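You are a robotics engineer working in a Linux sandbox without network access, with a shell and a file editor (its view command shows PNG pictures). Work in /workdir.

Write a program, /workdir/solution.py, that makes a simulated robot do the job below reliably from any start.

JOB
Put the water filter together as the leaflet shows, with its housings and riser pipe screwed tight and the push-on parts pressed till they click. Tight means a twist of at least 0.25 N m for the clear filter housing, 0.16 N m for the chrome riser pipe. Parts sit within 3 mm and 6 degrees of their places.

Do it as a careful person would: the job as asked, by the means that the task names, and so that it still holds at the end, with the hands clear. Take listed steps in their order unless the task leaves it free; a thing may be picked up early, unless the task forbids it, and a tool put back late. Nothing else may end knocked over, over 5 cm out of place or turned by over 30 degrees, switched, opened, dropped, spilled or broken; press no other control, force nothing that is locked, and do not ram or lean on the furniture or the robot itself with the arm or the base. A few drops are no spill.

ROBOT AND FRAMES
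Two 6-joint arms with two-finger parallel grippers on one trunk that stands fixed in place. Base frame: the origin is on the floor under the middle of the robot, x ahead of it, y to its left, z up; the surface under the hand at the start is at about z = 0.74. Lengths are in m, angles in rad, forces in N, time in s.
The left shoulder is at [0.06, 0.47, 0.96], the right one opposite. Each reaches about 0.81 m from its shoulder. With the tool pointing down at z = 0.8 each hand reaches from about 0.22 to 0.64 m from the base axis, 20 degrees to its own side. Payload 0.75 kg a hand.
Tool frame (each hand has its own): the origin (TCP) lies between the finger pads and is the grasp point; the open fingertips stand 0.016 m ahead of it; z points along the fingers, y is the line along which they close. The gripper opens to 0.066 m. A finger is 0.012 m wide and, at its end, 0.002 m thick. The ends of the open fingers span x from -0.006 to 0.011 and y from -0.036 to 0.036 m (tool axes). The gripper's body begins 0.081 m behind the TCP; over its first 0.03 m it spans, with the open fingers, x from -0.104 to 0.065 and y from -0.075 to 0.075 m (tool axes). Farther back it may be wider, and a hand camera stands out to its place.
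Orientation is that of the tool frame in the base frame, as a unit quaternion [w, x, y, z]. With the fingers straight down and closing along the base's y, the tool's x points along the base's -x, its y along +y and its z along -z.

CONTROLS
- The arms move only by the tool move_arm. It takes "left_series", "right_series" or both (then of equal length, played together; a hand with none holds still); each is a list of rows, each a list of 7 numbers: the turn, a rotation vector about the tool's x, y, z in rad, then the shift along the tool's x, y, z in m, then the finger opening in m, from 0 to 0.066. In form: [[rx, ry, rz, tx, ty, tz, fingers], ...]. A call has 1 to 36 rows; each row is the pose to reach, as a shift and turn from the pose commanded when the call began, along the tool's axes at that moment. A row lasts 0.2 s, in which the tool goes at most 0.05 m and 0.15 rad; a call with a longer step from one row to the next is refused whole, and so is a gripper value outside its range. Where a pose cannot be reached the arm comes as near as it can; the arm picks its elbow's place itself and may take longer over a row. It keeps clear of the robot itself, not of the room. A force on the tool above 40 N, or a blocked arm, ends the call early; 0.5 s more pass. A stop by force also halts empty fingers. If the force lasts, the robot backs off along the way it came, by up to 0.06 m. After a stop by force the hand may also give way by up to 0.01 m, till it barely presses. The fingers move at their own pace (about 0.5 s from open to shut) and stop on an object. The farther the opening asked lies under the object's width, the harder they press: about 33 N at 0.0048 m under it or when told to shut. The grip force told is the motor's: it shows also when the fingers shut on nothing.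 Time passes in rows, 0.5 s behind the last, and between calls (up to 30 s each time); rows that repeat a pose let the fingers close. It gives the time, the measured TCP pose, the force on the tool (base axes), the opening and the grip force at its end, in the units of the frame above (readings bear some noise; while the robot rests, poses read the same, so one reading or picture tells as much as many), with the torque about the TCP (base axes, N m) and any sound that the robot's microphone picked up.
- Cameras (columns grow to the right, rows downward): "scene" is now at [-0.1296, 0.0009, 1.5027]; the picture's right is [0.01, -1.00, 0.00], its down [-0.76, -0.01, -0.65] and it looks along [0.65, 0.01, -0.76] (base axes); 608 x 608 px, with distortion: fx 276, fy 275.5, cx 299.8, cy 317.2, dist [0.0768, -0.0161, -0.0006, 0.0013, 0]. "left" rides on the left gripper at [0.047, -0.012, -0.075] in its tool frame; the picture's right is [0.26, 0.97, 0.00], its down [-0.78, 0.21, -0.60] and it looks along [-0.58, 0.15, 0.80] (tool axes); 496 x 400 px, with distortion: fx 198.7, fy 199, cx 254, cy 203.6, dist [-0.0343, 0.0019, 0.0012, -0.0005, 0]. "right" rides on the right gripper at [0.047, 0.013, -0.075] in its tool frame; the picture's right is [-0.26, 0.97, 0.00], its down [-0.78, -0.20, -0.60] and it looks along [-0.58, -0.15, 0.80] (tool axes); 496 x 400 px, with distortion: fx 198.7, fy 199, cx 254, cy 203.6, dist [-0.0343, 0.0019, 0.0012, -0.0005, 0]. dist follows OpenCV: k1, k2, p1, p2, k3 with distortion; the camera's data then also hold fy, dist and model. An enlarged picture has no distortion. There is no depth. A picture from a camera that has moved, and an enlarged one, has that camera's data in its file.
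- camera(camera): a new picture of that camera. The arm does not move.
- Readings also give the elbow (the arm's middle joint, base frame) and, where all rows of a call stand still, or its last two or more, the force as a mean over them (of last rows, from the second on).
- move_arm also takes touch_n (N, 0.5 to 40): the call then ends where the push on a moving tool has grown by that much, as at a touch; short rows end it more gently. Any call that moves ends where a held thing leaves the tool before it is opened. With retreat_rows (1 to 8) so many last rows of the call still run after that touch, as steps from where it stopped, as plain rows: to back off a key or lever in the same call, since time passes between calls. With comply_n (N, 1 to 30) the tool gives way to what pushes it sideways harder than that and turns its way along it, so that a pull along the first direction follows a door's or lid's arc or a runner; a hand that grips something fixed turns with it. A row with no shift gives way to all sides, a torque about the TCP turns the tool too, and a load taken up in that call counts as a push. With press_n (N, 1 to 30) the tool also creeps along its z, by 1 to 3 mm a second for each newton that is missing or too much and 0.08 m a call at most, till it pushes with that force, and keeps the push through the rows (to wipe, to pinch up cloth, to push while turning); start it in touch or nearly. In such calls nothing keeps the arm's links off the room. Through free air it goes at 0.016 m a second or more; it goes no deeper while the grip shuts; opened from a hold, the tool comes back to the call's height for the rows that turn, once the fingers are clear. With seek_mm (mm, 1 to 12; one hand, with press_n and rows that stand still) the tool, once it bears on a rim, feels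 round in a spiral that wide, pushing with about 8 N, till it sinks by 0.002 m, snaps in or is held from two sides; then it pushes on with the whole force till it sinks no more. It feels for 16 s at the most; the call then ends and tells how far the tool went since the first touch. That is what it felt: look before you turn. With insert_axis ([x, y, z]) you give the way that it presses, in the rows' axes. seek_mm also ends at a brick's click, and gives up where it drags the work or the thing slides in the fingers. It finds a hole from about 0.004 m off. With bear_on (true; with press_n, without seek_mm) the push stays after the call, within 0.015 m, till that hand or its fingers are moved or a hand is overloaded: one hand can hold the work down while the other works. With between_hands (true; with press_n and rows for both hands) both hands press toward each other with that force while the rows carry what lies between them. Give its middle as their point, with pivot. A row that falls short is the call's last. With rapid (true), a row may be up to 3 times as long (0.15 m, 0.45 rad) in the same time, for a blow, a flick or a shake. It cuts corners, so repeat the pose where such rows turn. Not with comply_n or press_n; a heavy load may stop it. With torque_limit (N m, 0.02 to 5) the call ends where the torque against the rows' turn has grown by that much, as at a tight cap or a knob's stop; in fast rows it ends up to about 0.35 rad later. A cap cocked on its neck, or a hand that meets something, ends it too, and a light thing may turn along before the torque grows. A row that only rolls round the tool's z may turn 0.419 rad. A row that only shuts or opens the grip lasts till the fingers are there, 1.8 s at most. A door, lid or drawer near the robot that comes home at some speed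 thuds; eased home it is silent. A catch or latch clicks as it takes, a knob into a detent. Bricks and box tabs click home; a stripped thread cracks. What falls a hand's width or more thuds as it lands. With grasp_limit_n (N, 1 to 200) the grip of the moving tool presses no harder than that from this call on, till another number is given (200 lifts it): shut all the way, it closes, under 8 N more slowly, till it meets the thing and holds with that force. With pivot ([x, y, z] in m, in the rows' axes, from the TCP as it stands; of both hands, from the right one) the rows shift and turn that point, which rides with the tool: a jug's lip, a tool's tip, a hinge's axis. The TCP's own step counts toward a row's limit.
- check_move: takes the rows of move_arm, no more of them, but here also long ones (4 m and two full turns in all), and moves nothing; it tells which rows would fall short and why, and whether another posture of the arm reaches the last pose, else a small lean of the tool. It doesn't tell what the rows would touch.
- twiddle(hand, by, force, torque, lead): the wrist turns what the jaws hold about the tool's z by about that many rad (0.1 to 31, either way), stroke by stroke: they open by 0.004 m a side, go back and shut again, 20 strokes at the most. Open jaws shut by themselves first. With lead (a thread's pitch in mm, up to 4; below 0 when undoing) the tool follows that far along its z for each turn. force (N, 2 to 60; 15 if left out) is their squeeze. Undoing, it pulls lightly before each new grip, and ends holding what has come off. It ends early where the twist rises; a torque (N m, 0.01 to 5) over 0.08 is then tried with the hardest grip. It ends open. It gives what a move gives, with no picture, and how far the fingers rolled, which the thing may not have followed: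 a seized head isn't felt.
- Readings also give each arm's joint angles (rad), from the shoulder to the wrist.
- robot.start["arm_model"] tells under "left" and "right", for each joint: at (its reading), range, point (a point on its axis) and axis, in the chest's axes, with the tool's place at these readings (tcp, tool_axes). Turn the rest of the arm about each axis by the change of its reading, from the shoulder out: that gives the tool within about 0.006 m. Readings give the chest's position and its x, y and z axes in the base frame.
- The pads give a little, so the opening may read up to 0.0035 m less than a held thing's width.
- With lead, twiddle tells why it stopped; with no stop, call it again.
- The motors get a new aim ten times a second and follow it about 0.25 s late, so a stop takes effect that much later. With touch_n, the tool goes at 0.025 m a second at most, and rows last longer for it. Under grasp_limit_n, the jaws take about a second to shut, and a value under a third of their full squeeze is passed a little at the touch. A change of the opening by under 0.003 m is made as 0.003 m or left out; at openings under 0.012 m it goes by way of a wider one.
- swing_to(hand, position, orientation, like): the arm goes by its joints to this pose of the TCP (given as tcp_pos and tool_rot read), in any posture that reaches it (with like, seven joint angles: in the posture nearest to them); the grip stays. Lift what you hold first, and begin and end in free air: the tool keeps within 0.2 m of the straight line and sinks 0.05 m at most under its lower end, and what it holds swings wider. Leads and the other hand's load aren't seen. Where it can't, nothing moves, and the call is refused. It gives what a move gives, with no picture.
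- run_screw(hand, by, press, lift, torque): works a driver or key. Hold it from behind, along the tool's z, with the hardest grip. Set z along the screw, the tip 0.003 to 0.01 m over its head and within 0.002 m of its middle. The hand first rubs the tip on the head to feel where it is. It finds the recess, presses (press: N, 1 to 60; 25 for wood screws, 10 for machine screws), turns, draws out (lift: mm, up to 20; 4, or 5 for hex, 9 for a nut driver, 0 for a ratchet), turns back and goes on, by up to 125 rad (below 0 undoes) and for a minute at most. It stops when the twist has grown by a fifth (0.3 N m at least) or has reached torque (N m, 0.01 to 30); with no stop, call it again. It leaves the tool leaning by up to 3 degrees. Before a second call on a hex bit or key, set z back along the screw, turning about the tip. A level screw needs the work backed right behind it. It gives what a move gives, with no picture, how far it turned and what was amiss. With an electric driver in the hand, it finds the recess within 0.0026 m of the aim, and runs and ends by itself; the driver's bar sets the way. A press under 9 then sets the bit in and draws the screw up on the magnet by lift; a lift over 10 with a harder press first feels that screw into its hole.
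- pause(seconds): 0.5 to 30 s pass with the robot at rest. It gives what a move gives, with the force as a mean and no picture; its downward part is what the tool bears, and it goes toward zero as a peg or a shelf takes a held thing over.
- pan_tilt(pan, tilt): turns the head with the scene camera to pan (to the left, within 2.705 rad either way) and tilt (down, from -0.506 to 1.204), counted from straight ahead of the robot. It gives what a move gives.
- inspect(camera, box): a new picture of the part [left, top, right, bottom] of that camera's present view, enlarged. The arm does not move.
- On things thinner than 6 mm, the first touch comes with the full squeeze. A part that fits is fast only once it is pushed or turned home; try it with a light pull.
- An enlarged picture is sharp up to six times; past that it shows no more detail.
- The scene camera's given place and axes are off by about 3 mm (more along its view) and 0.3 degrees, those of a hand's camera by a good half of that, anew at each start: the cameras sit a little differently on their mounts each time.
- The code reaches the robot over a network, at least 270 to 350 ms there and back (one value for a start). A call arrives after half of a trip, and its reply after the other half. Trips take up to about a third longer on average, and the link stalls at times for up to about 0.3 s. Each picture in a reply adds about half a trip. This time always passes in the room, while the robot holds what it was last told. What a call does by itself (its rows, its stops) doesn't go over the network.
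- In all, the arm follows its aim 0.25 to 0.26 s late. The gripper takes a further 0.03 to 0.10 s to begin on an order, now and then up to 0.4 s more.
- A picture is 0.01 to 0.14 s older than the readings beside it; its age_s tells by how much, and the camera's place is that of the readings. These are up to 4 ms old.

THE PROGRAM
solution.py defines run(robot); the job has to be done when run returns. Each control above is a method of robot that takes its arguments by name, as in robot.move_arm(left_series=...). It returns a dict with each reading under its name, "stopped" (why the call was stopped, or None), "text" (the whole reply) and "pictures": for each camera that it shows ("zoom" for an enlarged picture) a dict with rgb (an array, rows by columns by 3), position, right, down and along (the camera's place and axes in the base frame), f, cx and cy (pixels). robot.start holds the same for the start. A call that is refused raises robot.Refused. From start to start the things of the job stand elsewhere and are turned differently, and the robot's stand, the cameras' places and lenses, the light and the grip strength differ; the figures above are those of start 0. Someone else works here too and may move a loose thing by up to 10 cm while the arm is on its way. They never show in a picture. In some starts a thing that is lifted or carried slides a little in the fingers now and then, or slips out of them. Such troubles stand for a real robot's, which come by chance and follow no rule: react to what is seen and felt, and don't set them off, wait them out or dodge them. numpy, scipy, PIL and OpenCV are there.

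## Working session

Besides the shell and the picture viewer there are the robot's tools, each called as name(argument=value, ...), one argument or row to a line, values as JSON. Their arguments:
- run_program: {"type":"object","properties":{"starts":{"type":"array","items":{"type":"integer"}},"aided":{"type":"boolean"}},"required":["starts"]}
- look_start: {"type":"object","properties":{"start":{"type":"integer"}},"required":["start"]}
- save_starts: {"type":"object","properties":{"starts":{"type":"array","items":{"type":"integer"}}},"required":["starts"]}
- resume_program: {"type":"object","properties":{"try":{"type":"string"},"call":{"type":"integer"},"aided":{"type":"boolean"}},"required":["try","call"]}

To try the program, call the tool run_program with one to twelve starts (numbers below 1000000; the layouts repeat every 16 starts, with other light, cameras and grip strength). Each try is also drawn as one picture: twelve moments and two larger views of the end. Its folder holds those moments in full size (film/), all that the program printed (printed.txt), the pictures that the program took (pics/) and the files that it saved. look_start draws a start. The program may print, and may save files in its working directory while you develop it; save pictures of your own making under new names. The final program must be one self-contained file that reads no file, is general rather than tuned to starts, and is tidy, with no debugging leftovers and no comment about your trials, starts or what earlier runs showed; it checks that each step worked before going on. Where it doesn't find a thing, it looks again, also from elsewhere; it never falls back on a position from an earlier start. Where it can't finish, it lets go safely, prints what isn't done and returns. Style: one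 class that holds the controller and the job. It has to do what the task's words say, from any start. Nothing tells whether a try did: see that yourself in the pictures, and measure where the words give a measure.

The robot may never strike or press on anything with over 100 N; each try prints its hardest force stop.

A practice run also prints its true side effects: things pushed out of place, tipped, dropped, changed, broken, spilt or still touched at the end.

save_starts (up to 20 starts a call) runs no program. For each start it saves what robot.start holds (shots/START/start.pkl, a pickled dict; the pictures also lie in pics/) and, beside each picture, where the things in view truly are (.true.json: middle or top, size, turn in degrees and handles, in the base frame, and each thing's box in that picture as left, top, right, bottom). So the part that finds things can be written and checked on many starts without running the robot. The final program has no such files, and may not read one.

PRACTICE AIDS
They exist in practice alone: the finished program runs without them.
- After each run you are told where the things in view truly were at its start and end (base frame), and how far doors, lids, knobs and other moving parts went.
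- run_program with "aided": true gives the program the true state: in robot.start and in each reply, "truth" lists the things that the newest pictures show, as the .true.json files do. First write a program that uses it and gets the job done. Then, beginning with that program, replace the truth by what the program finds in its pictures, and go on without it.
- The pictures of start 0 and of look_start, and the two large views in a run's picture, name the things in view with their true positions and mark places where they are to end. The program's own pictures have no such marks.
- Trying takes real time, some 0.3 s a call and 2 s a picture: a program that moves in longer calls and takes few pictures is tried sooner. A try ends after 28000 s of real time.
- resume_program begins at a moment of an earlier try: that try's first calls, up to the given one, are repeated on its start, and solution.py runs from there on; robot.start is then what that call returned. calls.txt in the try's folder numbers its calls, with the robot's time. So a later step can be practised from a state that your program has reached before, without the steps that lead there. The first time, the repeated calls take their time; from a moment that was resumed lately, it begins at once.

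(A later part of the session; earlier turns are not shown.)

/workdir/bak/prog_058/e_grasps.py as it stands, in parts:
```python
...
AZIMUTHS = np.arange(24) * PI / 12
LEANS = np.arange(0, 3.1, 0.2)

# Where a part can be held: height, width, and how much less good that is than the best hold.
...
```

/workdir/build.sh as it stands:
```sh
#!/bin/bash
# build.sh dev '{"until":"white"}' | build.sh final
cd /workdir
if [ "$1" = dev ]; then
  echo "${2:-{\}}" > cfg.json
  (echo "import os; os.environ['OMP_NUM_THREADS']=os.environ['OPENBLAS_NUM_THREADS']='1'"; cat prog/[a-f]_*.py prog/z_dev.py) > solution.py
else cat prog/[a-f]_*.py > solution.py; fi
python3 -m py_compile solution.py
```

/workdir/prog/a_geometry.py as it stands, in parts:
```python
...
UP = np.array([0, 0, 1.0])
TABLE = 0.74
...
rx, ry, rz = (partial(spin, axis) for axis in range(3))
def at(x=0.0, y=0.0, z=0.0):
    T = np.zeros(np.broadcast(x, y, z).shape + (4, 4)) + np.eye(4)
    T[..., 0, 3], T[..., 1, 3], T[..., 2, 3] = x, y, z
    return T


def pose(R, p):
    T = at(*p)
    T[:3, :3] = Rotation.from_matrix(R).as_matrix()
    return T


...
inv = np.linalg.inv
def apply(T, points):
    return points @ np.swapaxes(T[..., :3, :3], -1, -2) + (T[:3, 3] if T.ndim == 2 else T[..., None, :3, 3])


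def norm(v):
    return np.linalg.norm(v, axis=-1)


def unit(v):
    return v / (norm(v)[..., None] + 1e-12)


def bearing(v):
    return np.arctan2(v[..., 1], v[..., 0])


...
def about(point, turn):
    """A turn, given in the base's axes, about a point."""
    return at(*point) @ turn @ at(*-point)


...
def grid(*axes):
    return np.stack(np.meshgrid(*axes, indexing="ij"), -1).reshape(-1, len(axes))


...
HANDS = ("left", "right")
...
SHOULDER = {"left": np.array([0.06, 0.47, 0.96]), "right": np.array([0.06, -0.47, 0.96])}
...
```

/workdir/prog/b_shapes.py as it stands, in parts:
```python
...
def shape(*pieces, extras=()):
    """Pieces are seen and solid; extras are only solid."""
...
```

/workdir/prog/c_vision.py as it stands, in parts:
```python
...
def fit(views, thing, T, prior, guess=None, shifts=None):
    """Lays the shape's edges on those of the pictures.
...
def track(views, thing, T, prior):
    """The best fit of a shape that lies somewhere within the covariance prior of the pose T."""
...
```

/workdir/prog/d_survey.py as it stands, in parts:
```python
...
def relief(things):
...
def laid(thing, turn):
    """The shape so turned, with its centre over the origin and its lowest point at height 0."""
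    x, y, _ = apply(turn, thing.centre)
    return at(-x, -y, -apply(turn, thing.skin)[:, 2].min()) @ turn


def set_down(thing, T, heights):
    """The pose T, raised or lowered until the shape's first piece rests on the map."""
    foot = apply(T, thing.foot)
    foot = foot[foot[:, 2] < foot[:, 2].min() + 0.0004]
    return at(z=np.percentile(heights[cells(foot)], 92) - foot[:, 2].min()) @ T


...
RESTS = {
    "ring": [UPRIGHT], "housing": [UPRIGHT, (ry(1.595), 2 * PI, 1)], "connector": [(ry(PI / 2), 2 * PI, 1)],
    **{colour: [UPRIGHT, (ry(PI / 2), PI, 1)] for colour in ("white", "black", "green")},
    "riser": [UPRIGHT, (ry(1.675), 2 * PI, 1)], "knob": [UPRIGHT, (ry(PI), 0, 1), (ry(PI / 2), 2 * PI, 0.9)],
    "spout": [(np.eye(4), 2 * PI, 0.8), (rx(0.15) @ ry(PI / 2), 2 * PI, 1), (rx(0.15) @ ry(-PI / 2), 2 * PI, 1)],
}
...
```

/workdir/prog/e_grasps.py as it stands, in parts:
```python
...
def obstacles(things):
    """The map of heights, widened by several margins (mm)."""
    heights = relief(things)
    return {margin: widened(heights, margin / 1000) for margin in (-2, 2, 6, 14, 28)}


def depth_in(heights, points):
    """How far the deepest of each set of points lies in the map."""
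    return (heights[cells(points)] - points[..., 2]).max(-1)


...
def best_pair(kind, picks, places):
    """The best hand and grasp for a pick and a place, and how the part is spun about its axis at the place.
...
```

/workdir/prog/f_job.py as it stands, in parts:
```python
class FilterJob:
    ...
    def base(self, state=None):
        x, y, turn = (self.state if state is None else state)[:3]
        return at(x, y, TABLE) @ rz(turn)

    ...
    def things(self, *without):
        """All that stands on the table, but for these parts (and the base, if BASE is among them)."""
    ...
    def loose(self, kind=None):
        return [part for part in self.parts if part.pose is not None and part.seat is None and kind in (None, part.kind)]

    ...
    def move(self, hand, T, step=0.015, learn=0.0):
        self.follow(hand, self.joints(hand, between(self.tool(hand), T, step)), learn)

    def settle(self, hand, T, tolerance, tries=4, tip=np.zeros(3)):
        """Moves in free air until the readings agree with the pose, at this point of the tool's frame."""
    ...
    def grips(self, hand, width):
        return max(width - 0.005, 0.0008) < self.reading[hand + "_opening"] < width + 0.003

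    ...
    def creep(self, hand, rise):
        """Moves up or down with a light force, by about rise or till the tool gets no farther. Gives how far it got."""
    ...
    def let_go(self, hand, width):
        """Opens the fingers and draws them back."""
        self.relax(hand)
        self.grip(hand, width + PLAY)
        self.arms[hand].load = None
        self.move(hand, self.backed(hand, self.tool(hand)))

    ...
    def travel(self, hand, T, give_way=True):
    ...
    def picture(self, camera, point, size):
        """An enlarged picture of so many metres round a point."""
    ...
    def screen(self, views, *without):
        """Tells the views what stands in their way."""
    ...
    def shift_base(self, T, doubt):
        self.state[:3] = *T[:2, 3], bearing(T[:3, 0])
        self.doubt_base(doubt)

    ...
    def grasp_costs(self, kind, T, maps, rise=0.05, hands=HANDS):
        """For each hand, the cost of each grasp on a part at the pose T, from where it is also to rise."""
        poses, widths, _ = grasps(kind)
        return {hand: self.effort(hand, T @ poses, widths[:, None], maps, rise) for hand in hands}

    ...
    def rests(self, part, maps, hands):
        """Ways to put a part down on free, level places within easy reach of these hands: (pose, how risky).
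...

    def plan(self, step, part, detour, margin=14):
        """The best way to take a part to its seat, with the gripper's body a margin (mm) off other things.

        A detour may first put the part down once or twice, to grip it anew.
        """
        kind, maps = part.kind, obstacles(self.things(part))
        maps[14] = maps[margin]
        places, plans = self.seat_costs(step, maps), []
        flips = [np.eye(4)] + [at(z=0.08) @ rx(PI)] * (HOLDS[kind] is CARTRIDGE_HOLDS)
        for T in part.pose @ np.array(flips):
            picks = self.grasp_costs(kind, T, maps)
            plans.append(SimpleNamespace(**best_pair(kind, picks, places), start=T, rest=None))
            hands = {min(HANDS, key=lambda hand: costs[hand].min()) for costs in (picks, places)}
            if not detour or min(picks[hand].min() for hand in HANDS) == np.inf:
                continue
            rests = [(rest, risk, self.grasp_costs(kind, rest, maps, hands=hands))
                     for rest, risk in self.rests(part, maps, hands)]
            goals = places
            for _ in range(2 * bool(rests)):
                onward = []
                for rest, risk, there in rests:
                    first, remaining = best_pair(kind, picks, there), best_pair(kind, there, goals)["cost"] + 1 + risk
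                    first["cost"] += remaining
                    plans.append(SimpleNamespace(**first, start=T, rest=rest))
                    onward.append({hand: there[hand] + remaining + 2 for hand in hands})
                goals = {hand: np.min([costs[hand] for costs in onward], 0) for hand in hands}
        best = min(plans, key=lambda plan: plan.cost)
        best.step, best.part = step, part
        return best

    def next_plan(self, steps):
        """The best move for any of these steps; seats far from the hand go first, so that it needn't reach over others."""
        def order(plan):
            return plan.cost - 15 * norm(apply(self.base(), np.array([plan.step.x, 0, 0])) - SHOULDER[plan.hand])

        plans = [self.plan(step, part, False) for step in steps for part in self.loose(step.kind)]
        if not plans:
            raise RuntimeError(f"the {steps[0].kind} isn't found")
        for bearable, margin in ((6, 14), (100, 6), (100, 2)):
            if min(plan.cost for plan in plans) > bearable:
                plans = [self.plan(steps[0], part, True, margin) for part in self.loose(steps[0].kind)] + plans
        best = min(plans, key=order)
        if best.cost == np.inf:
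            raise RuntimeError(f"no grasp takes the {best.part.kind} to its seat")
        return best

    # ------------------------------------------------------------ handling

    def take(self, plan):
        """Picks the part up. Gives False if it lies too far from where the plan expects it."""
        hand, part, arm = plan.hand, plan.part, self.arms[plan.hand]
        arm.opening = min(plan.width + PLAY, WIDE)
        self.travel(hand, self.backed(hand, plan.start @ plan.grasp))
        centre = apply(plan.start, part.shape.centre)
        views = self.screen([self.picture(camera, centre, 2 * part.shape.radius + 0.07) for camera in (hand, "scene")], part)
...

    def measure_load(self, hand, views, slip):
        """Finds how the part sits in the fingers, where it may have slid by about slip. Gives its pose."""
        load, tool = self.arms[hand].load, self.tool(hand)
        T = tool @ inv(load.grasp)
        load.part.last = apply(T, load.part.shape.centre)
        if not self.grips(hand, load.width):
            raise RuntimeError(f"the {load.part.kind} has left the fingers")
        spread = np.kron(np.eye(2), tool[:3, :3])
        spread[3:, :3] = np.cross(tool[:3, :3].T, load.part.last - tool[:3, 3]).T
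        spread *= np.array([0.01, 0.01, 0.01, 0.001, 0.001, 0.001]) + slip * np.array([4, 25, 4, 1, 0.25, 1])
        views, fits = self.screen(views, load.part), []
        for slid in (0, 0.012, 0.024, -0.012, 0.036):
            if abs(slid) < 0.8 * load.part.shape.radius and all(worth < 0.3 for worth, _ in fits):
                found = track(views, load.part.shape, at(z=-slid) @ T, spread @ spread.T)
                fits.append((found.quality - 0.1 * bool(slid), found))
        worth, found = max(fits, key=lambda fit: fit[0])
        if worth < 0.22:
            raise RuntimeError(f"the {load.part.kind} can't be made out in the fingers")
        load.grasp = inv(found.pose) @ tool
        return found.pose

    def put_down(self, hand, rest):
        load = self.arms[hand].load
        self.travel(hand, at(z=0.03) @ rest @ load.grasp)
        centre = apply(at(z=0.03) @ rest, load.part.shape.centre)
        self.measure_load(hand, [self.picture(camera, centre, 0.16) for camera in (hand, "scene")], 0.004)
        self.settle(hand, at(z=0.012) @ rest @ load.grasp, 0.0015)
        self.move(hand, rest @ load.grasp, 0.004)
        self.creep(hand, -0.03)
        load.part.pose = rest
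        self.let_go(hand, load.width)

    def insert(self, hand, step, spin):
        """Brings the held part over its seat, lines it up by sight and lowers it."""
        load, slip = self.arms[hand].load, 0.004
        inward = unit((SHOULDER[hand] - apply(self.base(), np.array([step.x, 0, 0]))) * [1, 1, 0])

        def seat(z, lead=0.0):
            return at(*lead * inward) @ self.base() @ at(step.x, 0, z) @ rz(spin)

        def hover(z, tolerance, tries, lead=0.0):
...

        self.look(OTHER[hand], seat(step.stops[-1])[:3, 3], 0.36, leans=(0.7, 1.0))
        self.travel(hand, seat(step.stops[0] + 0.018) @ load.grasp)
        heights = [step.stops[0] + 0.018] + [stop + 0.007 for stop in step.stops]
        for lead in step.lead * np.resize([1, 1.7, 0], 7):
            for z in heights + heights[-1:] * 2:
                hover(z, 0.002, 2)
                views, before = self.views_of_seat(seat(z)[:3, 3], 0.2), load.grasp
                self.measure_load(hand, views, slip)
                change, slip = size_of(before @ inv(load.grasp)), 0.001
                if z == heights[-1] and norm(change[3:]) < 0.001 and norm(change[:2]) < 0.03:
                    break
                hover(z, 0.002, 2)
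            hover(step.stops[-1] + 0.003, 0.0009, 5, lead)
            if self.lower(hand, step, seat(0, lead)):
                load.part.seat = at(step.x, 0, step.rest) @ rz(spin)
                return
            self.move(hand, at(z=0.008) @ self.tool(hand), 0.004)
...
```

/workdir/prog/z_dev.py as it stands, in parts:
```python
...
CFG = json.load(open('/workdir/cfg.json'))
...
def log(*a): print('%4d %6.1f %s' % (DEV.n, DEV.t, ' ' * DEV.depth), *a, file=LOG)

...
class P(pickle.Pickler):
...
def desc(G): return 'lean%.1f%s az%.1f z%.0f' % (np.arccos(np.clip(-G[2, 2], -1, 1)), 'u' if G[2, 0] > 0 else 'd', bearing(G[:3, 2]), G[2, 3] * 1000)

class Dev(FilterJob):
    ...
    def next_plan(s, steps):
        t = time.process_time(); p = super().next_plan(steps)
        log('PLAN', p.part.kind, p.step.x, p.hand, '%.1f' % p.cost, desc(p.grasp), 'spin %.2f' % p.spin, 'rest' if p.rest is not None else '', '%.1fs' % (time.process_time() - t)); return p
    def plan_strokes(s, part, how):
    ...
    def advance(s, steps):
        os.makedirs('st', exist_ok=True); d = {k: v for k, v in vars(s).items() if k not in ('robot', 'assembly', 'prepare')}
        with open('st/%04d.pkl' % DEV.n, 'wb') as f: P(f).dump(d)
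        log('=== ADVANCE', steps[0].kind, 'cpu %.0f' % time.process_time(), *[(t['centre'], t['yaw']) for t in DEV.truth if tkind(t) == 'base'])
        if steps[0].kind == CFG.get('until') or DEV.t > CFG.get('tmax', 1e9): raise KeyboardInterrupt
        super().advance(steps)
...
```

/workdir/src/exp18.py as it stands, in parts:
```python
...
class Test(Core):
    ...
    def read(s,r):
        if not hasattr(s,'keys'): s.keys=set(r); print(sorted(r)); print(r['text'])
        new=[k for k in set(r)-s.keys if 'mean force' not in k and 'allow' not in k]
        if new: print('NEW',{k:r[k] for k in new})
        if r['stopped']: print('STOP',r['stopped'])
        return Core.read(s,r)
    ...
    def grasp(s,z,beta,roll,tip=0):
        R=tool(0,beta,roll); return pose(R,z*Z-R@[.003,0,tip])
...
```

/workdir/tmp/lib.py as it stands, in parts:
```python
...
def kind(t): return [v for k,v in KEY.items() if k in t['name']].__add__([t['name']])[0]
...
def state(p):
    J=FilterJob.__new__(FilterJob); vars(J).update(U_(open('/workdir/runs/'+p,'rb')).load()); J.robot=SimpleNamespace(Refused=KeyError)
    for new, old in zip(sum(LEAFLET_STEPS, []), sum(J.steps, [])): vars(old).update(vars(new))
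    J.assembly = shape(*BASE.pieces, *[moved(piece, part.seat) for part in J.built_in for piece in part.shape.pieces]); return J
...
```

View /workdir/tmp/m.png

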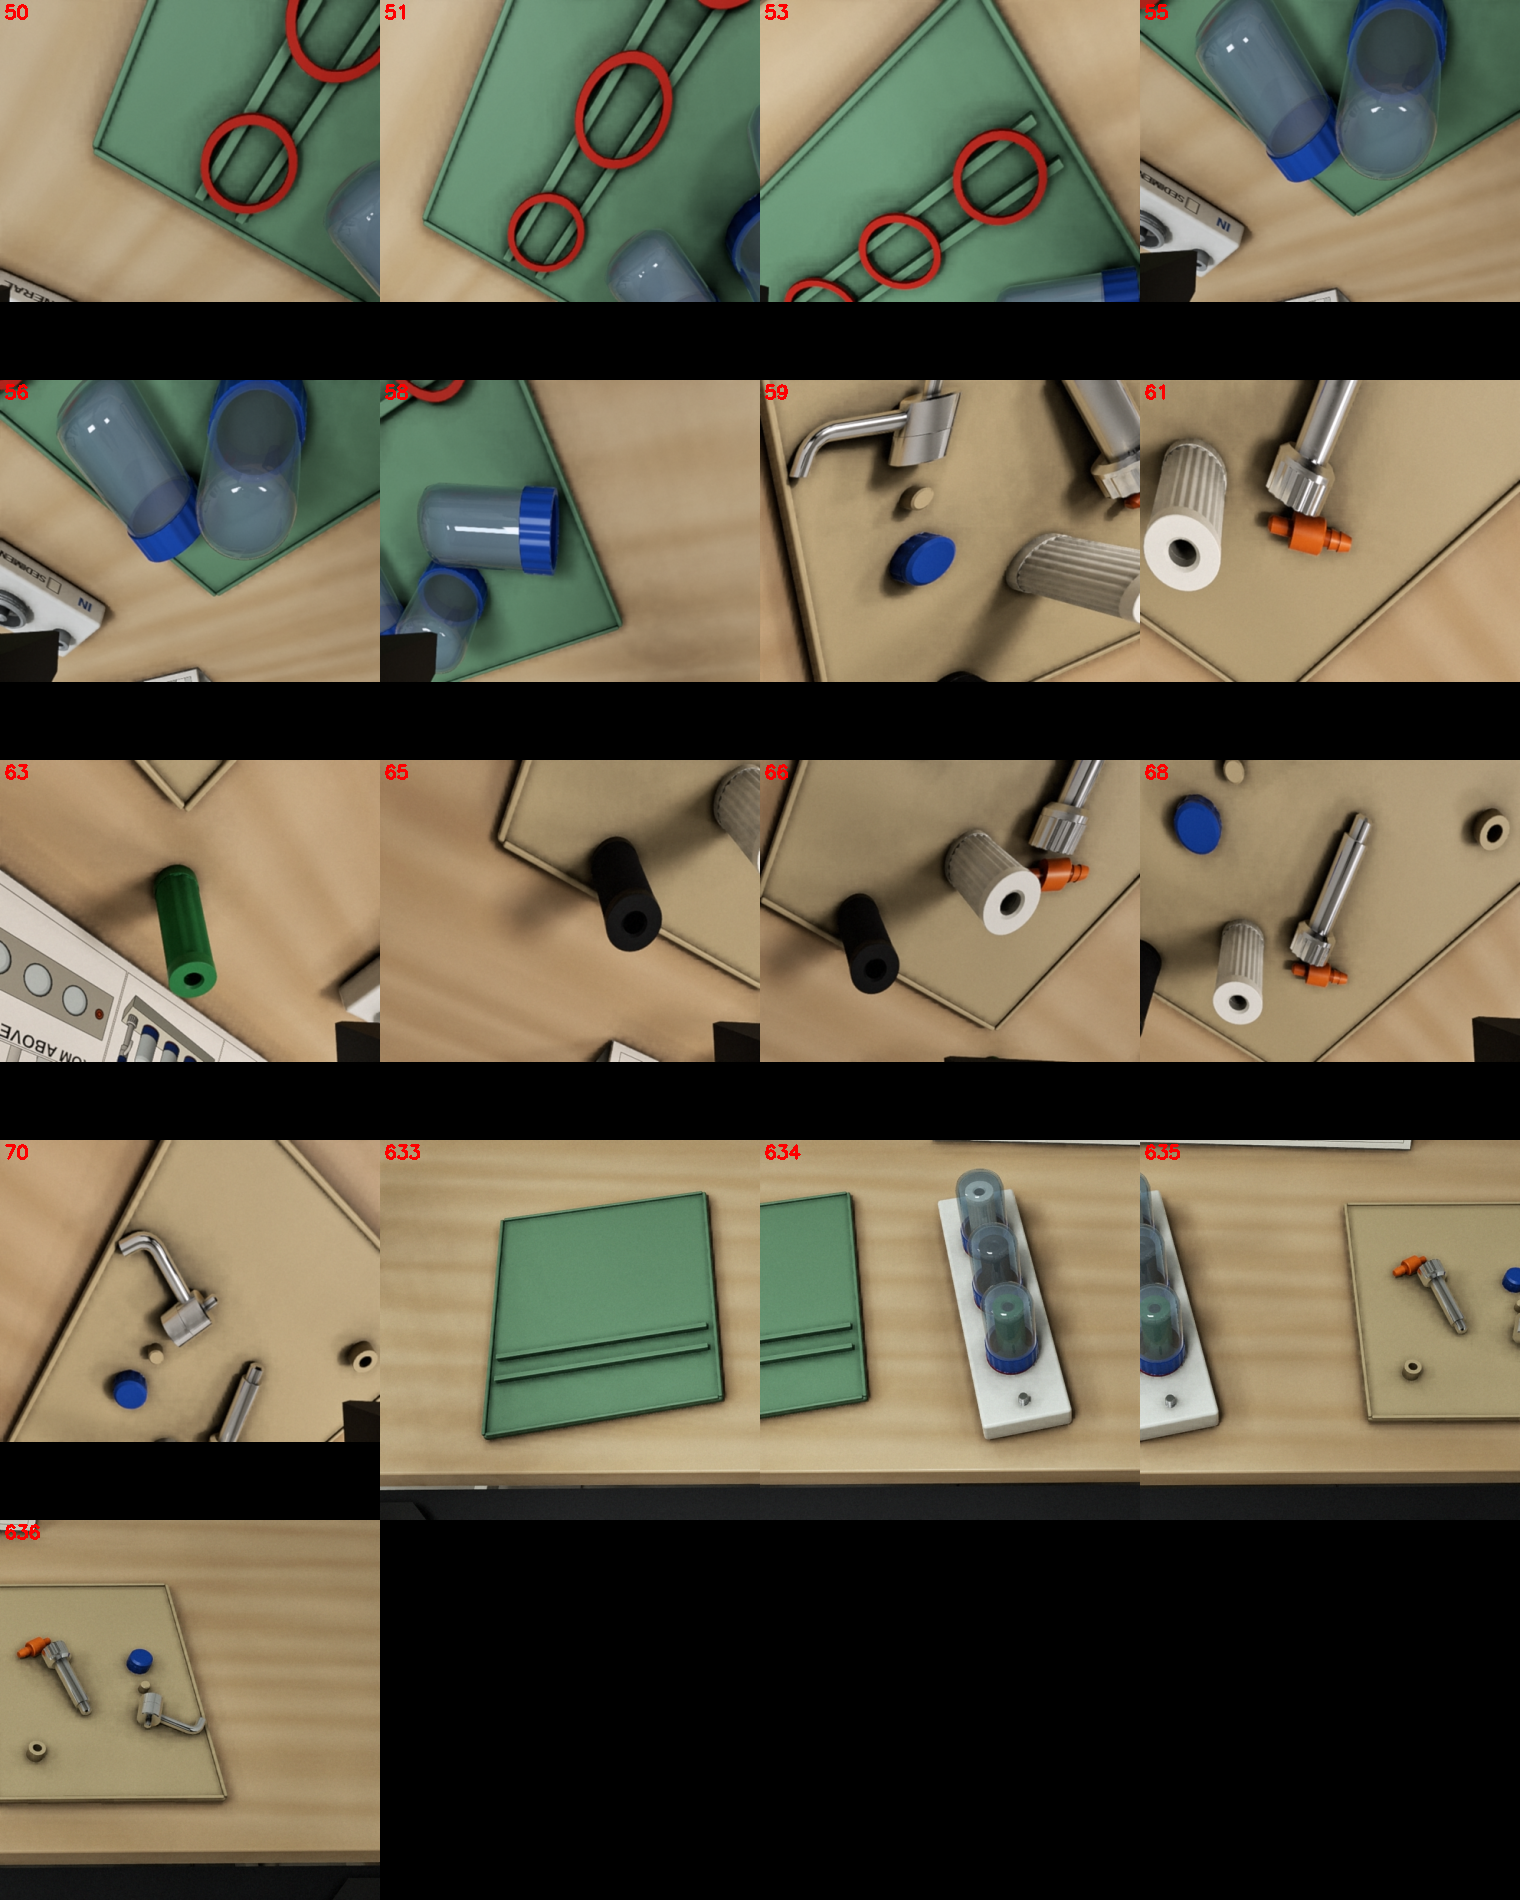

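```bash
cd /workdir && python - <<'E'
p='/workdir/prog/f_job.py'; s=open(p).read()

# ---- making room
old=s[s.index("    def next_plan(self"):s.index("    # ------------------------------------------------------------ handling")]
new='''    def plan_aside(self, part):
        """The best way to move a part to a free place."""
        maps, plans = obstacles(self.things(part)), [SimpleNamespace(cost=np.inf)]
        picks = self.grasp_costs(part.kind, part.pose, maps)
        hands = [min(HANDS, key=lambda hand: picks[hand].min())]
        for rest, risk in self.rests(part, maps, hands):
            pair = best_pair(part.kind, picks, self.grasp_costs(part.kind, rest, maps, hands=hands))
            plans.append(SimpleNamespace(**{**pair, "cost": pair["cost"] + risk}, part=part, start=part.pose, rest=rest))
        return min(plans, key=lambda plan: plan.cost)

    def make_room(self, plan):
        """This plan, or one that first moves a neighbour of its part aside, if that makes it much easier."""
        plans, points = [plan], apply(plan.part.pose, plan.part.shape.hull)
        for other in self.loose():
            if other is not plan.part and norm(apply(other.pose, other.shape.hull)[:, None] - points).min() < 0.06:
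                eased = self.plan(plan.step, plan.part, True, without=[other]).cost + 3
                if eased < plan.cost:
                    plans.append(self.plan_aside(other))
                    plans[-1].cost += eased
        return min(plans, key=lambda plan: plan.cost)

    def next_plan(self, steps):
        """The best move for any of these steps; seats far from the hand go first, so that it needn't reach over others."""
        def order(plan):
            return plan.cost - 15 * norm(apply(self.base(), np.array([plan.step.x, 0, 0])) - SHOULDER[plan.hand])

        plans = [self.plan(step, part, False) for step in steps for part in self.loose(step.kind)]
        if not plans:
            raise RuntimeError(f"the {steps[0].kind} isn't found")
        best = min(plans, key=order)
        for bearable, margin in ((6, 14), (100, 6), (100, 2)):
            if min(plan.cost for plan in plans + [best]) > bearable:
                plans = [self.plan(steps[0], part, True, margin) for part in self.loose(steps[0].kind)] + plans
                best = min(plans, key=order)
                best = self.make_room(best) if best.cost > 8 else best
        if best.cost == np.inf:
            raise RuntimeError(f"no grasp takes the {best.part.kind} to its seat")
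        return best

'''
s=s.replace(old,new)
s=s.replace("def plan(self, step, part, detour, margin=14):","def plan(self, step, part, detour, margin=14, without=()):")
s=s.replace('''        kind, maps = part.kind, obstacles(self.things(part))
        maps[14]''','''        kind, maps = part.kind, obstacles(self.things(part, *without))
        maps[14]''')

# ---- swung in the fingers
old=s[s.index("    def measure_load(self"):s.index("    def insert(self")]
new='''    def measure_load(self, hand, views, slip):
        """Finds how the part sits in the fingers: about slip off, or else slid or swung. Gives whether it was made out."""
        load, tool = self.arms[hand].load, self.tool(hand)
        T = tool @ inv(load.grasp)
        load.part.last = apply(T, load.part.shape.centre)
        if not self.grips(hand, load.width):
            raise RuntimeError(f"the {load.part.kind} has left the fingers")
        spread = np.kron(np.eye(2), tool[:3, :3])
        spread[3:, :3] = np.cross(tool[:3, :3].T, load.part.last - tool[:3, 3]).T
        spread *= np.array([0.01, 0.01, 0.01, 0.001, 0.001, 0.001]) + slip * np.array([4, 25, 4, 1, 0.25, 1])
        pads = apply(inv(load.grasp), load.grasp[2, 3] * UP)
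        guesses = [at(z=-slid) @ T for slid in (0, 0.012, 0.024, -0.012, 0.036) if abs(slid) < 0.8 * load.part.shape.radius]
        guesses += [tool @ about(pads, ry(sense * swing)) @ inv(load.grasp) for swing, sense in grid(SWINGS, (-1, 1))]
        views, fits = self.screen(views, load.part), []
        for guess in guesses:
            if all(worth < 0.3 for worth, _ in fits):
                found = track(views, load.part.shape, guess, spread @ spread.T)
                fits.append((found.quality - 0.1 * bool(fits), found))
        worth, found = max(fits, key=lambda fit: fit[0])
        if worth < 0.22:
            return False
        load.grasp = inv(found.pose) @ tool
        if found.pose[:3, 2] @ T[:3, 2] < np.cos(SWINGS[1]):
            raise RuntimeError(f"the {load.part.kind} has swung round in the fingers")
        return True

    def put_down(self, hand, rest):
        """Lowers the held part to a resting pose: by sight if it can be made out, and in the end by touch."""
        load = self.arms[hand].load
        self.travel(hand, at(z=0.03) @ rest @ load.grasp)
        centre = apply(at(z=0.03) @ rest, load.part.shape.centre)
        if self.measure_load(hand, [self.picture(camera, centre, 0.16) for camera in (hand, "scene")], 0.004):
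            self.settle(hand, at(z=0.012) @ rest @ load.grasp, 0.0015)
            self.move(hand, rest @ load.grasp, 0.004)
        self.creep(hand, TABLE + 0.01 - self.tool(hand)[2, 3])
        load.part.pose = rest
        self.let_go(hand, load.width)

'''
s=s.replace(old,new)
s=s.replace('''                self.measure_load(hand, views, slip)
                change''','''                if not self.measure_load(hand, views, slip):
                    raise RuntimeError(f"the {step.kind} can't be made out in the fingers")
                change''')
open(p,'w').write(s)
p='/workdir/prog/e_grasps.py'; s=open(p).read()
s=s.replace("LEANS = np.arange(0, 3.1, 0.2)\n","LEANS, SWINGS = np.arange(0, 3.1, 0.2), np.arange(0.25, 1.8, 0.25)\n")
open(p,'w').write(s)
E
grep -n "measure_load" prog/*.py; sed -n '/^def track/,/^def [a-z_]*(/p;/^def fit/,/^def track/p' prog/c_vision.py
```

```text
prog/f_job.py:558:    def measure_load(self, hand, views, slip):
prog/f_job.py:589:        if self.measure_load(hand, [self.picture(camera, centre, 0.16) for camera in (hand, "scene")], 0.004):
prog/f_job.py:614:                if not self.measure_load(hand, views, slip):
def fit(views, thing, T, prior, guess=None, shifts=None):
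    """Lays the shape's edges on those of the pictures.

    prior is the covariance of a turn about the shape's centre and a shift, around the pose T. The fit begins
    at guess, displaced in some pictures by shifts ({index: pixels}). Each picture may slide by its play (m).
    """
    centre = apply(T, thing.centre)
    scales = [scale_at(view, centre) for view in views]
    belief = np.diag(np.r_[np.zeros(6), np.repeat([(view.play * scale) ** -2 for view, scale in zip(views, scales)], 2)])
    belief[:6, :6] = inv(prior)
    x = np.zeros(len(belief))
    if guess is not None:
        x[:6] = size_of(about(-centre, guess @ inv(T)))
    for reach, sigma in ((0, 2),) * bool(shifts) + FIT_ROUNDS:
        rows = []
        for k in range(len(views)) if reach else shifts:
            view, step = views[k], max(1.0, 0.0004 * scales[k])
            points, pixels, normals, _ = seen_edges(view, thing, about(centre, nudge(x)) @ T)
            if len(points) < 4:
                continue
            if reach:
                shifted = pixels + x[6 + 2 * k:8 + 2 * k]
                found, clear = nearest_edges(view, shifted, normals, reach, sigma, step, thing.colour == "chrome")
            else:
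                found, clear = normals.mean(1) @ shifts[k], np.full(len(points), 0.5)
            pull = np.stack([((project(view, points + 1e-5 * way) - pixels) * normals).sum(2) / 1e-5 for way in np.eye(3)], -1)
            J = np.zeros((len(points), len(x)))
            J[:, :6] = np.concatenate([np.cross(points - centre - x[3:6], pull), pull], -1).mean(1)
            J[:, 6 + 2 * k:8 + 2 * k] = normals.mean(1)
            rows.append((J / step, found / step, clear))
        if not rows:
            return SimpleNamespace(pose=T, centre=centre, offset=np.zeros(6), cov=prior, quality=0.0, count=0)
        J, found, clear = (np.concatenate(column) for column in zip(*rows))
        change, miss = np.zeros(len(x)), found * bool(reach)
        for _ in range(5):
            weight = clear / (miss ** 2 + sigma ** 2 / 4) / 4
            information = J.T @ (J * weight[:, None]) + belief
            change = np.linalg.solve(information, J.T @ (weight * found) - belief @ x)
            miss = found - J @ change
        x = x + change
    return SimpleNamespace(pose=about(centre, nudge(x)) @ T, centre=centre, offset=x[:6], cov=inv(information)[:6, :6],
                           quality=(clear * np.exp(-0.5 * (miss / 0.7) ** 2)).sum() / (len(miss) + 3), count=len(miss))


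def search(view, thing, poses, reach, coarse, paints=None):
    """Slides the shape, in each pose, over the picture by up to reach pixels: (score, pose, shift), best first."""
    templates = []
    for T in poses:
        _, pixels, normals, contour = seen_edges(view, thing, T)
        if len(pixels) < 6:
            continue
        pixels, normals = pixels.mean(1), normals.mean(1)
        parts = [(pixels, np.rint(bearing(normals) / PI * 8).astype(int) % 8, 1.0)]
        if paints:
            inner = apply(T, thing.painted[facing(thing, thing.painted, apply(inv(T), view.pose[:3, 3]))])
            outer = (pixels + 2.5 * coarse * normals)[contour]
            parts += [(project(view, inner), 8, 1.0), (outer, 8, -0.6)]
        templates.append((T, [part for part in parts if len(part[0])]))
    if not templates:
        return []
    span = int(reach / coarse) + 1
    every = np.concatenate([pixels for _, parts in templates for pixels, _, _ in parts])
    corner = np.floor(every.min(0) / coarse - span - 2) * coarse
    size = (np.ceil((every.max(0) - corner) / coarse) + span + 3).astype(int)
    to_window = np.array([[1, 0, -corner[0]], [0, 1, -corner[1]]]) / coarse

    def window(image):
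        image = cv2.GaussianBlur(image, (0, 0), 0.5 * coarse)
        return cv2.warpAffine(image, to_window, tuple(size), borderMode=cv2.BORDER_REPLICATE).astype(np.float32)

    tones = window(view.rgb) @ MIX.T
    dx, dy = cv2.Sobel(tones, -1, 1, 0) / 8, cv2.Sobel(tones, -1, 0, 1) / 8
    slopes = [norm(dx * float(np.cos(a)) + dy * float(np.sin(a))) for a in np.arange(8) * PI / 8]
    layers = [slope / (slope + 8) - 0.5 * cross / (cross + 8) for slope, cross in zip(slopes, slopes[4:] + slopes[:4])]
    if paints:
        layers.append(window(paints[thing.colour]) / 255)
    results = []
    for T, parts in templates:
        score = np.zeros((2 * span + 1, 2 * span + 1), np.float32)
        for pixels, which, weight in parts:
            cells = np.rint((pixels - corner) / coarse).astype(int) - span
            total = np.zeros_like(score)
            for (u, v), k in zip(cells.tolist(), np.broadcast_to(which, len(cells)).tolist()):
                total += layers[k][v:v + len(score), u:u + len(score)]
            score += total * (weight / len(cells))
        _, best, _, cell = cv2.minMaxLoc(score)
        results.append((best, T, (np.array(cell) - span) * coarse))
    return sorted(results, key=lambda result: -result[0])


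def track(views, thing, T, prior):
def track(views, thing, T, prior):
    """The best fit of a shape that lies somewhere within the covariance prior of the pose T."""
    centre = apply(T, thing.centre)
    count = int(min(30, (np.trace(prior[:3, :3]) * thing.radius ** 2) / 0.002 ** 2))
    turns = np.random.default_rng(0).multivariate_normal(np.zeros(6), prior, count)
    poses = [T] + [about(centre, nudge(turn)) @ T for turn in turns]
    reach = 0.004 + 2 * np.sqrt(np.linalg.eigvalsh(prior[3:, 3:]).max())
    starts = [(T, None)]
    for k, view in enumerate(views):
        scale = scale_at(view, centre)
        matches = search(view, thing, poses, reach * scale, max(2, scale * 0.0008))
        starts += [(guess, {k: shift}) for _, guess, shift in matches[:1 + 2 // len(views)]]
    return max((fit(views, thing, T, prior, *start) for start in starts), key=lambda result: result.quality)


def plan_view(views):
```

```bash
cd /workdir && sed -i 's/self.creep(hand, TABLE + 0.01 - self.tool(hand)\[2, 3\])/self.creep(hand, TABLE - 0.01 - self.tool(hand)[2, 3])/' prog/f_job.py && sed -i "s/log('PLAN', p.part.kind, p.step.x,/log('PLAN', p.part.kind, p.step.x if hasattr(p, 'step') else 'ASIDE',/" prog/z_dev.py && cat > tmp/dr.py <<'E'
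exec(open('/workdir/tmp/lib.py').read())
J=state('053_start64/st/0696.pkl')
for a in J.arms.values(): a.unlucky=[]
J.shift_base(at(.436,.074,TABLE)@rz(np.radians(-167)),0)
step=J.steps[3][0]; part=J.loose('connector')[0]; T0=part.pose; r=J.loose('riser')[0]; R0=r.pose
for d in (0,.001,.002,.004):
    part.pose=at(*d*unit((r.pose[:3,3]-apply(T0,part.shape.centre))*[1,1,0]))@T0; r.pose=R0
    print('closer',d,'plain %.1f'%J.plan(step,part,True).cost,end=' ')
    for n in range(4):
        t=time.time(); p=J.next_plan([step]); print('|',p.part.kind,'%.1f'%p.cost,p.hand,desc(p.grasp),None if p.rest is None else np.round(p.rest[:3,3]*100),'%.0fs'%(time.time()-t),end=' ')
        if p.rest is None: break
        p.part.pose=p.rest@rz(p.spin)
    print()
E
python tmp/dr.py
cat > tmp/sw.py <<'E'
exec(open('/workdir/tmp/lib.py').read())
E
ls runs | grep "_start\(10\|26\|42\|58\|74\)$"; grep -n "ADVANCE hous\|PLAN hous" runs/053_start74/log.txt
```

```text
closer 0 plain 13.3 | riser 11.1 right l1.4d [ 42. -50.  76.] 10s | connector 5.9 right l1.0u [37. -8. 75.] 3s | connector 2.9 left l0.8u None 0s 
closer 0.001 plain 16.0 | riser 11.1 right l1.4d [ 42. -50.  76.] 10s | connector 5.9 right l1.0u [37. -8. 75.] 3s | connector 2.9 left l0.8u None 0s 
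closer 0.002 plain inf | riser 11.1 right l1.4d [ 42. -50.  76.] 7s | connector 5.9 right l1.0u [37. -8. 75.] 3s | connector 2.9 left l0.8u None 0s 
closer 0.004 plain inf | riser 11.1 right l1.4d [ 42. -50.  76.] 7s | connector 5.9 right l1.0u [37. -8. 75.] 3s | connector 2.9 left l0.8u None 0s 
005_start10
028_start26
041_start10
042_start10
043_start10
044_start10
045_start10
046_start10
047_start42
051_start58
053_start74
119: 270  434.2  === ADVANCE housing cpu 49 ([0.455, 0.057, 0.764], 30.0)
120: 270  434.2  PLAN housing 0.078 left 0.6 lean0.4d az0.0 z65 spin -1.83  0.5s
145: 412  698.4  === ADVANCE housing cpu 58 ([0.455, 0.057, 0.764], 30.0)
146: 412  698.4  PLAN housing -0.078 left 3.6 lean0.8u az-0.5 z45 spin -0.26  0.2s
170: 526  931.4  === ADVANCE housing cpu 66 ([0.454, 0.058, 0.764], 30.0)
171: 526  931.4  PLAN housing 0.0 left 3.9 lean1.0u az-0.3 z61 spin -1.31  0.1s
```

```bash
cd /workdir && cat > tmp/mc.py <<'E'
exec(open('/workdir/tmp/lib.py').read())
rng=np.random.default_rng(int(sys.argv[1])); runs=sorted(glob.glob('/workdir/runs/05[13]_start*')); t0=time.time()
while time.time()-t0<float(sys.argv[2]):
    run=os.path.basename(runs[rng.integers(len(runs))]); L=[l.split() for l in open(f'/workdir/runs/{run}/log.txt') if '=== ADVANCE' in l]
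    kd=rng.choice(['ring','white','housing','connector','riser','spout','knob']); L=[l for l in L if l[4]==kd]
    if not L: continue
    n=int(L[-1 if kd=='ring' else 0][0]); J=state(run+'/st/%04d.pkl'%n)
    for a in J.arms.values(): a.unlucky=[]
    steps=[s for s in sum(J.steps,[]) if s.kind==kd and not s.done][:1]
    if not steps or not J.loose(kd) or steps[0].part: continue
    part=J.loose(kd)[0]
    for o in J.loose(kd)[1:]: o.kind='ring' if False else o.kind
    H=relief(J.things(part)); c0=apply(part.pose,part.shape.centre); mode=rng.choice(['moved','dropped'])
    for k in range(200):
        turn=RESTS[kd][rng.integers(len(RESTS[kd]))][0]
        if mode=='moved': c=c0[:2]+rng.uniform(-.08,.08,2)
        else: c=c0[:2]+rng.uniform(0,1)*(apply(J.base(),np.array([steps[0].x,0,0]))-c0)[:2]+rng.normal(0,.05,2)
        T=set_down(part.shape,at(*c,TABLE)@rz(rng.uniform(0,7))@laid(part.shape,turn),H); P=apply(T,part.shape.skin)
        if depth_in(H,P)<.0005 and P[:,2].min()<TABLE+.0105 and c[0]>J.front-.01: break
    else: continue
    part.pose=T; keep=J.loose; J.loose=lambda kind=None: keep(kind) if kind is None else [part]
    out=[]
    for m in range(5):
        try: p=J.next_plan(steps)
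        except RuntimeError: out.append('FAIL'); break
        out.append('%s%.0f'%(p.part.kind[:3],p.cost))
        if p.rest is None: break
        p.part.pose=p.rest@rz(p.spin)
    else: out.append('LOOP')
    print(run,n,kd,mode,np.round(c*1000),'tilt%d'%np.degrees(np.arccos(T[2,2])),'h%d'%np.degrees(bearing(T[:3,2])),*out,flush=True)
    if out[-1] in('FAIL','LOOP'): pickle.dump((run,n,kd,T),open('/workdir/tmp/mc_%s_%d.pkl'%(sys.argv[1],time.time()-t0),'wb'))
E
nohup python tmp/mc.py 1 1500 > tmp/mc1.txt 2>&1 &
cd /workdir; cat > tmp/e40.py <<'E'
def experiment(s):
    s.prepare = lambda: None; CFG['until'] = 'connector'; N = dict(take=0, blind=0)
    grip, move, measure = s.grip, s.move, s.measure_load
    take = s.take
    def weak_take(plan):
        N['take'] += 1
        if N['take'] > 1: return take(plan)
        s.grip = lambda hand, opening, squeeze=200: grip(hand, opening, 2)
        ok = take(plan); del s.grip
        move(plan.hand, at(z=.06) @ s.tool(plan.hand)); s.robot.pause(seconds=2); s.grip(plan.hand, 0.03); s.grip(plan.hand, 0)
        return ok
    s.take = weak_take
    def blind(hand, views, slip):
        if N['take'] == 2: log('BLIND'); return False
        return measure(hand, views, slip)
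    s.measure_load = blind
    s.run()
E
./build.sh dev '{"resume":"/workdir/runs/053_start74/st/0526.pkl","exp":"/workdir/tmp/e40.py"}'
```

```text
(no output)
```

resume_program(
  try="053_start74",
  call=526,
  aided=true,
)

```text
start 74: the program ran to its end; ended at 934 s after 1 calls; force stops 0; side effects: none; picture: runs/059_start74/film.png
truly, at the start (base frame, m): white filter base middle [0.462, 0.039, 0.764], turned 23.0 degrees; red seal ring middle [0.361, 0.455, 0.757], turned 91.0 degrees; white sediment cartridge middle [0.646, -0.173, 0.78], turned 114.0 degrees; red seal ring middle [0.362, 0.377, 0.757], turned 91.0 degrees; black carbon cartridge middle [0.534, -0.128, 0.78], turned -10.0 degrees; red seal ring middle [0.364, 0.299, 0.757], turned 91.0 degrees; green mineral cartridge middle [0.54, -0.208, 0.788], turned 108.0 degrees; clear filter housing middle [0.451, 0.451, 0.774], turned -179.0 degrees; clear filter housing middle [0.462, 0.379, 0.774], turned 163.0 degrees; clear filter housing middle [0.494, 0.301, 0.793], turned 91.0 degrees; chrome riser pipe middle [0.316, -0.314, 0.759], turned -11.0 degrees; chrome swivel spout middle [0.318, -0.409, 0.757], turned -39.0 degrees; blue tap knob middle [0.392, -0.339, 0.756], turned -38.0 degrees; orange hose connector middle [0.319, -0.196, 0.76], turned -174.0 degrees; beige cartridge board middle [0.422, -0.311, 0.751], turned -89.0 degrees
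truly, at the end (base frame, m): white filter base middle [0.454, 0.058, 0.764], turned 30.0 degrees; red seal ring middle [0.387, 0.019, 0.772], turned 117.0 degrees; white sediment cartridge middle [0.387, 0.019, 0.81], turned 84.0 degrees; red seal ring middle [0.455, 0.057, 0.772], turned 105.0 degrees; black carbon cartridge middle [0.455, 0.058, 0.81], turned 19.0 degrees; red seal ring middle [0.521, 0.096, 0.772], turned 105.0 degrees; green mineral cartridge middle [0.521, 0.097, 0.81], turned 94.0 degrees; clear filter housing middle [0.452, 0.456, 0.774], turned 98.0 degrees; clear filter housing middle [0.387, 0.019, 0.819], turned -146.0 degrees; clear filter housing middle [0.522, 0.097, 0.819], turned -4.0 degrees; chrome riser pipe middle [0.316, -0.314, 0.759], turned -11.0 degrees; chrome swivel spout middle [0.318, -0.409, 0.757], turned -39.0 degrees; blue tap knob middle [0.392, -0.339, 0.756], turned -38.0 degrees; orange hose connector middle [0.319, -0.196, 0.76], turned -174.0 degrees; beige cartridge board middle [0.422, -0.311, 0.751], turned -89.0 degrees; green housing board middle [0.432, 0.378, 0.747], turned -89.0 degrees
ack (most recent call last):
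  File "solution.py", line 2102, in run
    if CFG.get('exp'): exec(open(CFG['exp']).read(), globals()); experiment(job)
                                                                 ~~~~~~~~~~^^^^^
  File "<string>", line 17, in experiment
  File "solution.py", line 1923, in run
    self.advance(steps)
    ~~~~~~~~~~~~^^^^^^^
  File "solution.py", line 2068, in advance
    with open('st/%04d.pkl' % DEV.n, 'wb') as f: P(f).dump(d)
                                                 ~~~~~~~~~^^^
AttributeError: Can't get local object 'experiment.<locals>.weak_take'
```

```bash
cd /workdir && sed -i "s/if k not in ('robot', 'assembly', 'prepare')}/if k not in ('robot', 'assembly') and not callable(v)}/" prog/z_dev.py && ./build.sh dev '{"resume":"/workdir/runs/053_start74/st/0526.pkl","exp":"/workdir/tmp/e40.py"}'; cat tmp/mc1.txt | wc -l;  grep -c "FAIL\|LOOP" tmp/mc1.txt
```

```text
577
14
```

resume_program(
  try="053_start74",
  call=526,
  aided=true,
)

```text
start 74: the program ran to its end; ended at 1247 s after 170 calls; force stops 0; side effects: none; picture: runs/060_start74/film.png
truly, at the start (base frame, m): white filter base middle [0.462, 0.039, 0.764], turned 23.0 degrees; red seal ring middle [0.361, 0.455, 0.757], turned 91.0 degrees; white sediment cartridge middle [0.646, -0.173, 0.78], turned 114.0 degrees; red seal ring middle [0.362, 0.377, 0.757], turned 91.0 degrees; black carbon cartridge middle [0.534, -0.128, 0.78], turned -10.0 degrees; red seal ring middle [0.364, 0.299, 0.757], turned 91.0 degrees; green mineral cartridge middle [0.54, -0.208, 0.788], turned 108.0 degrees; clear filter housing middle [0.451, 0.451, 0.774], turned -179.0 degrees; clear filter housing middle [0.462, 0.379, 0.774], turned 163.0 degrees;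 clear filter housing middle [0.494, 0.301, 0.793], turned 91.0 degrees; chrome riser pipe middle [0.316, -0.314, 0.759], turned -11.0 degrees; chrome swivel spout middle [0.318, -0.409, 0.757], turned -39.0 degrees; blue tap knob middle [0.392, -0.339, 0.756], turned -38.0 degrees; orange hose connector middle [0.319, -0.196, 0.76], turned -174.0 degrees; beige cartridge board middle [0.422, -0.311, 0.751], turned -89.0 degrees
truly, at the end (base frame, m): white filter base middle [0.454, 0.058, 0.764], turned 30.0 degrees; red seal ring middle [0.387, 0.018, 0.772], turned 117.0 degrees; white sediment cartridge middle [0.388, 0.019, 0.81], turned 84.0 degrees; red seal ring middle [0.455, 0.057, 0.772], turned 104.0 degrees; black carbon cartridge middle [0.455, 0.058, 0.81], turned 19.0 degrees; red seal ring middle [0.522, 0.096, 0.772], turned 105.0 degrees; green mineral cartridge middle [0.522, 0.097, 0.81], turned 94.0 degrees; clear filter housing middle [0.454, 0.058, 0.819], turned 141.0 degrees; clear filter housing middle [0.387, 0.019, 0.819], turned -146.0 degrees; clear filter housing middle [0.522, 0.097, 0.819], turned -4.0 degrees; chrome riser pipe middle [0.316, -0.314, 0.759], turned -11.0 degrees; chrome swivel spout middle [0.318, -0.409, 0.757], turned -39.0 degrees; blue tap knob middle [0.392, -0.339, 0.756], turned -38.0 degrees; orange hose connector middle [0.319, -0.196, 0.76], turned -174.0 degrees; water filter leaflet middle [0.789, 0.095, 0.873], turned -98.0 degrees; green housing board middle [0.432, 0.378, 0.747], turned -89.0 degrees
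```

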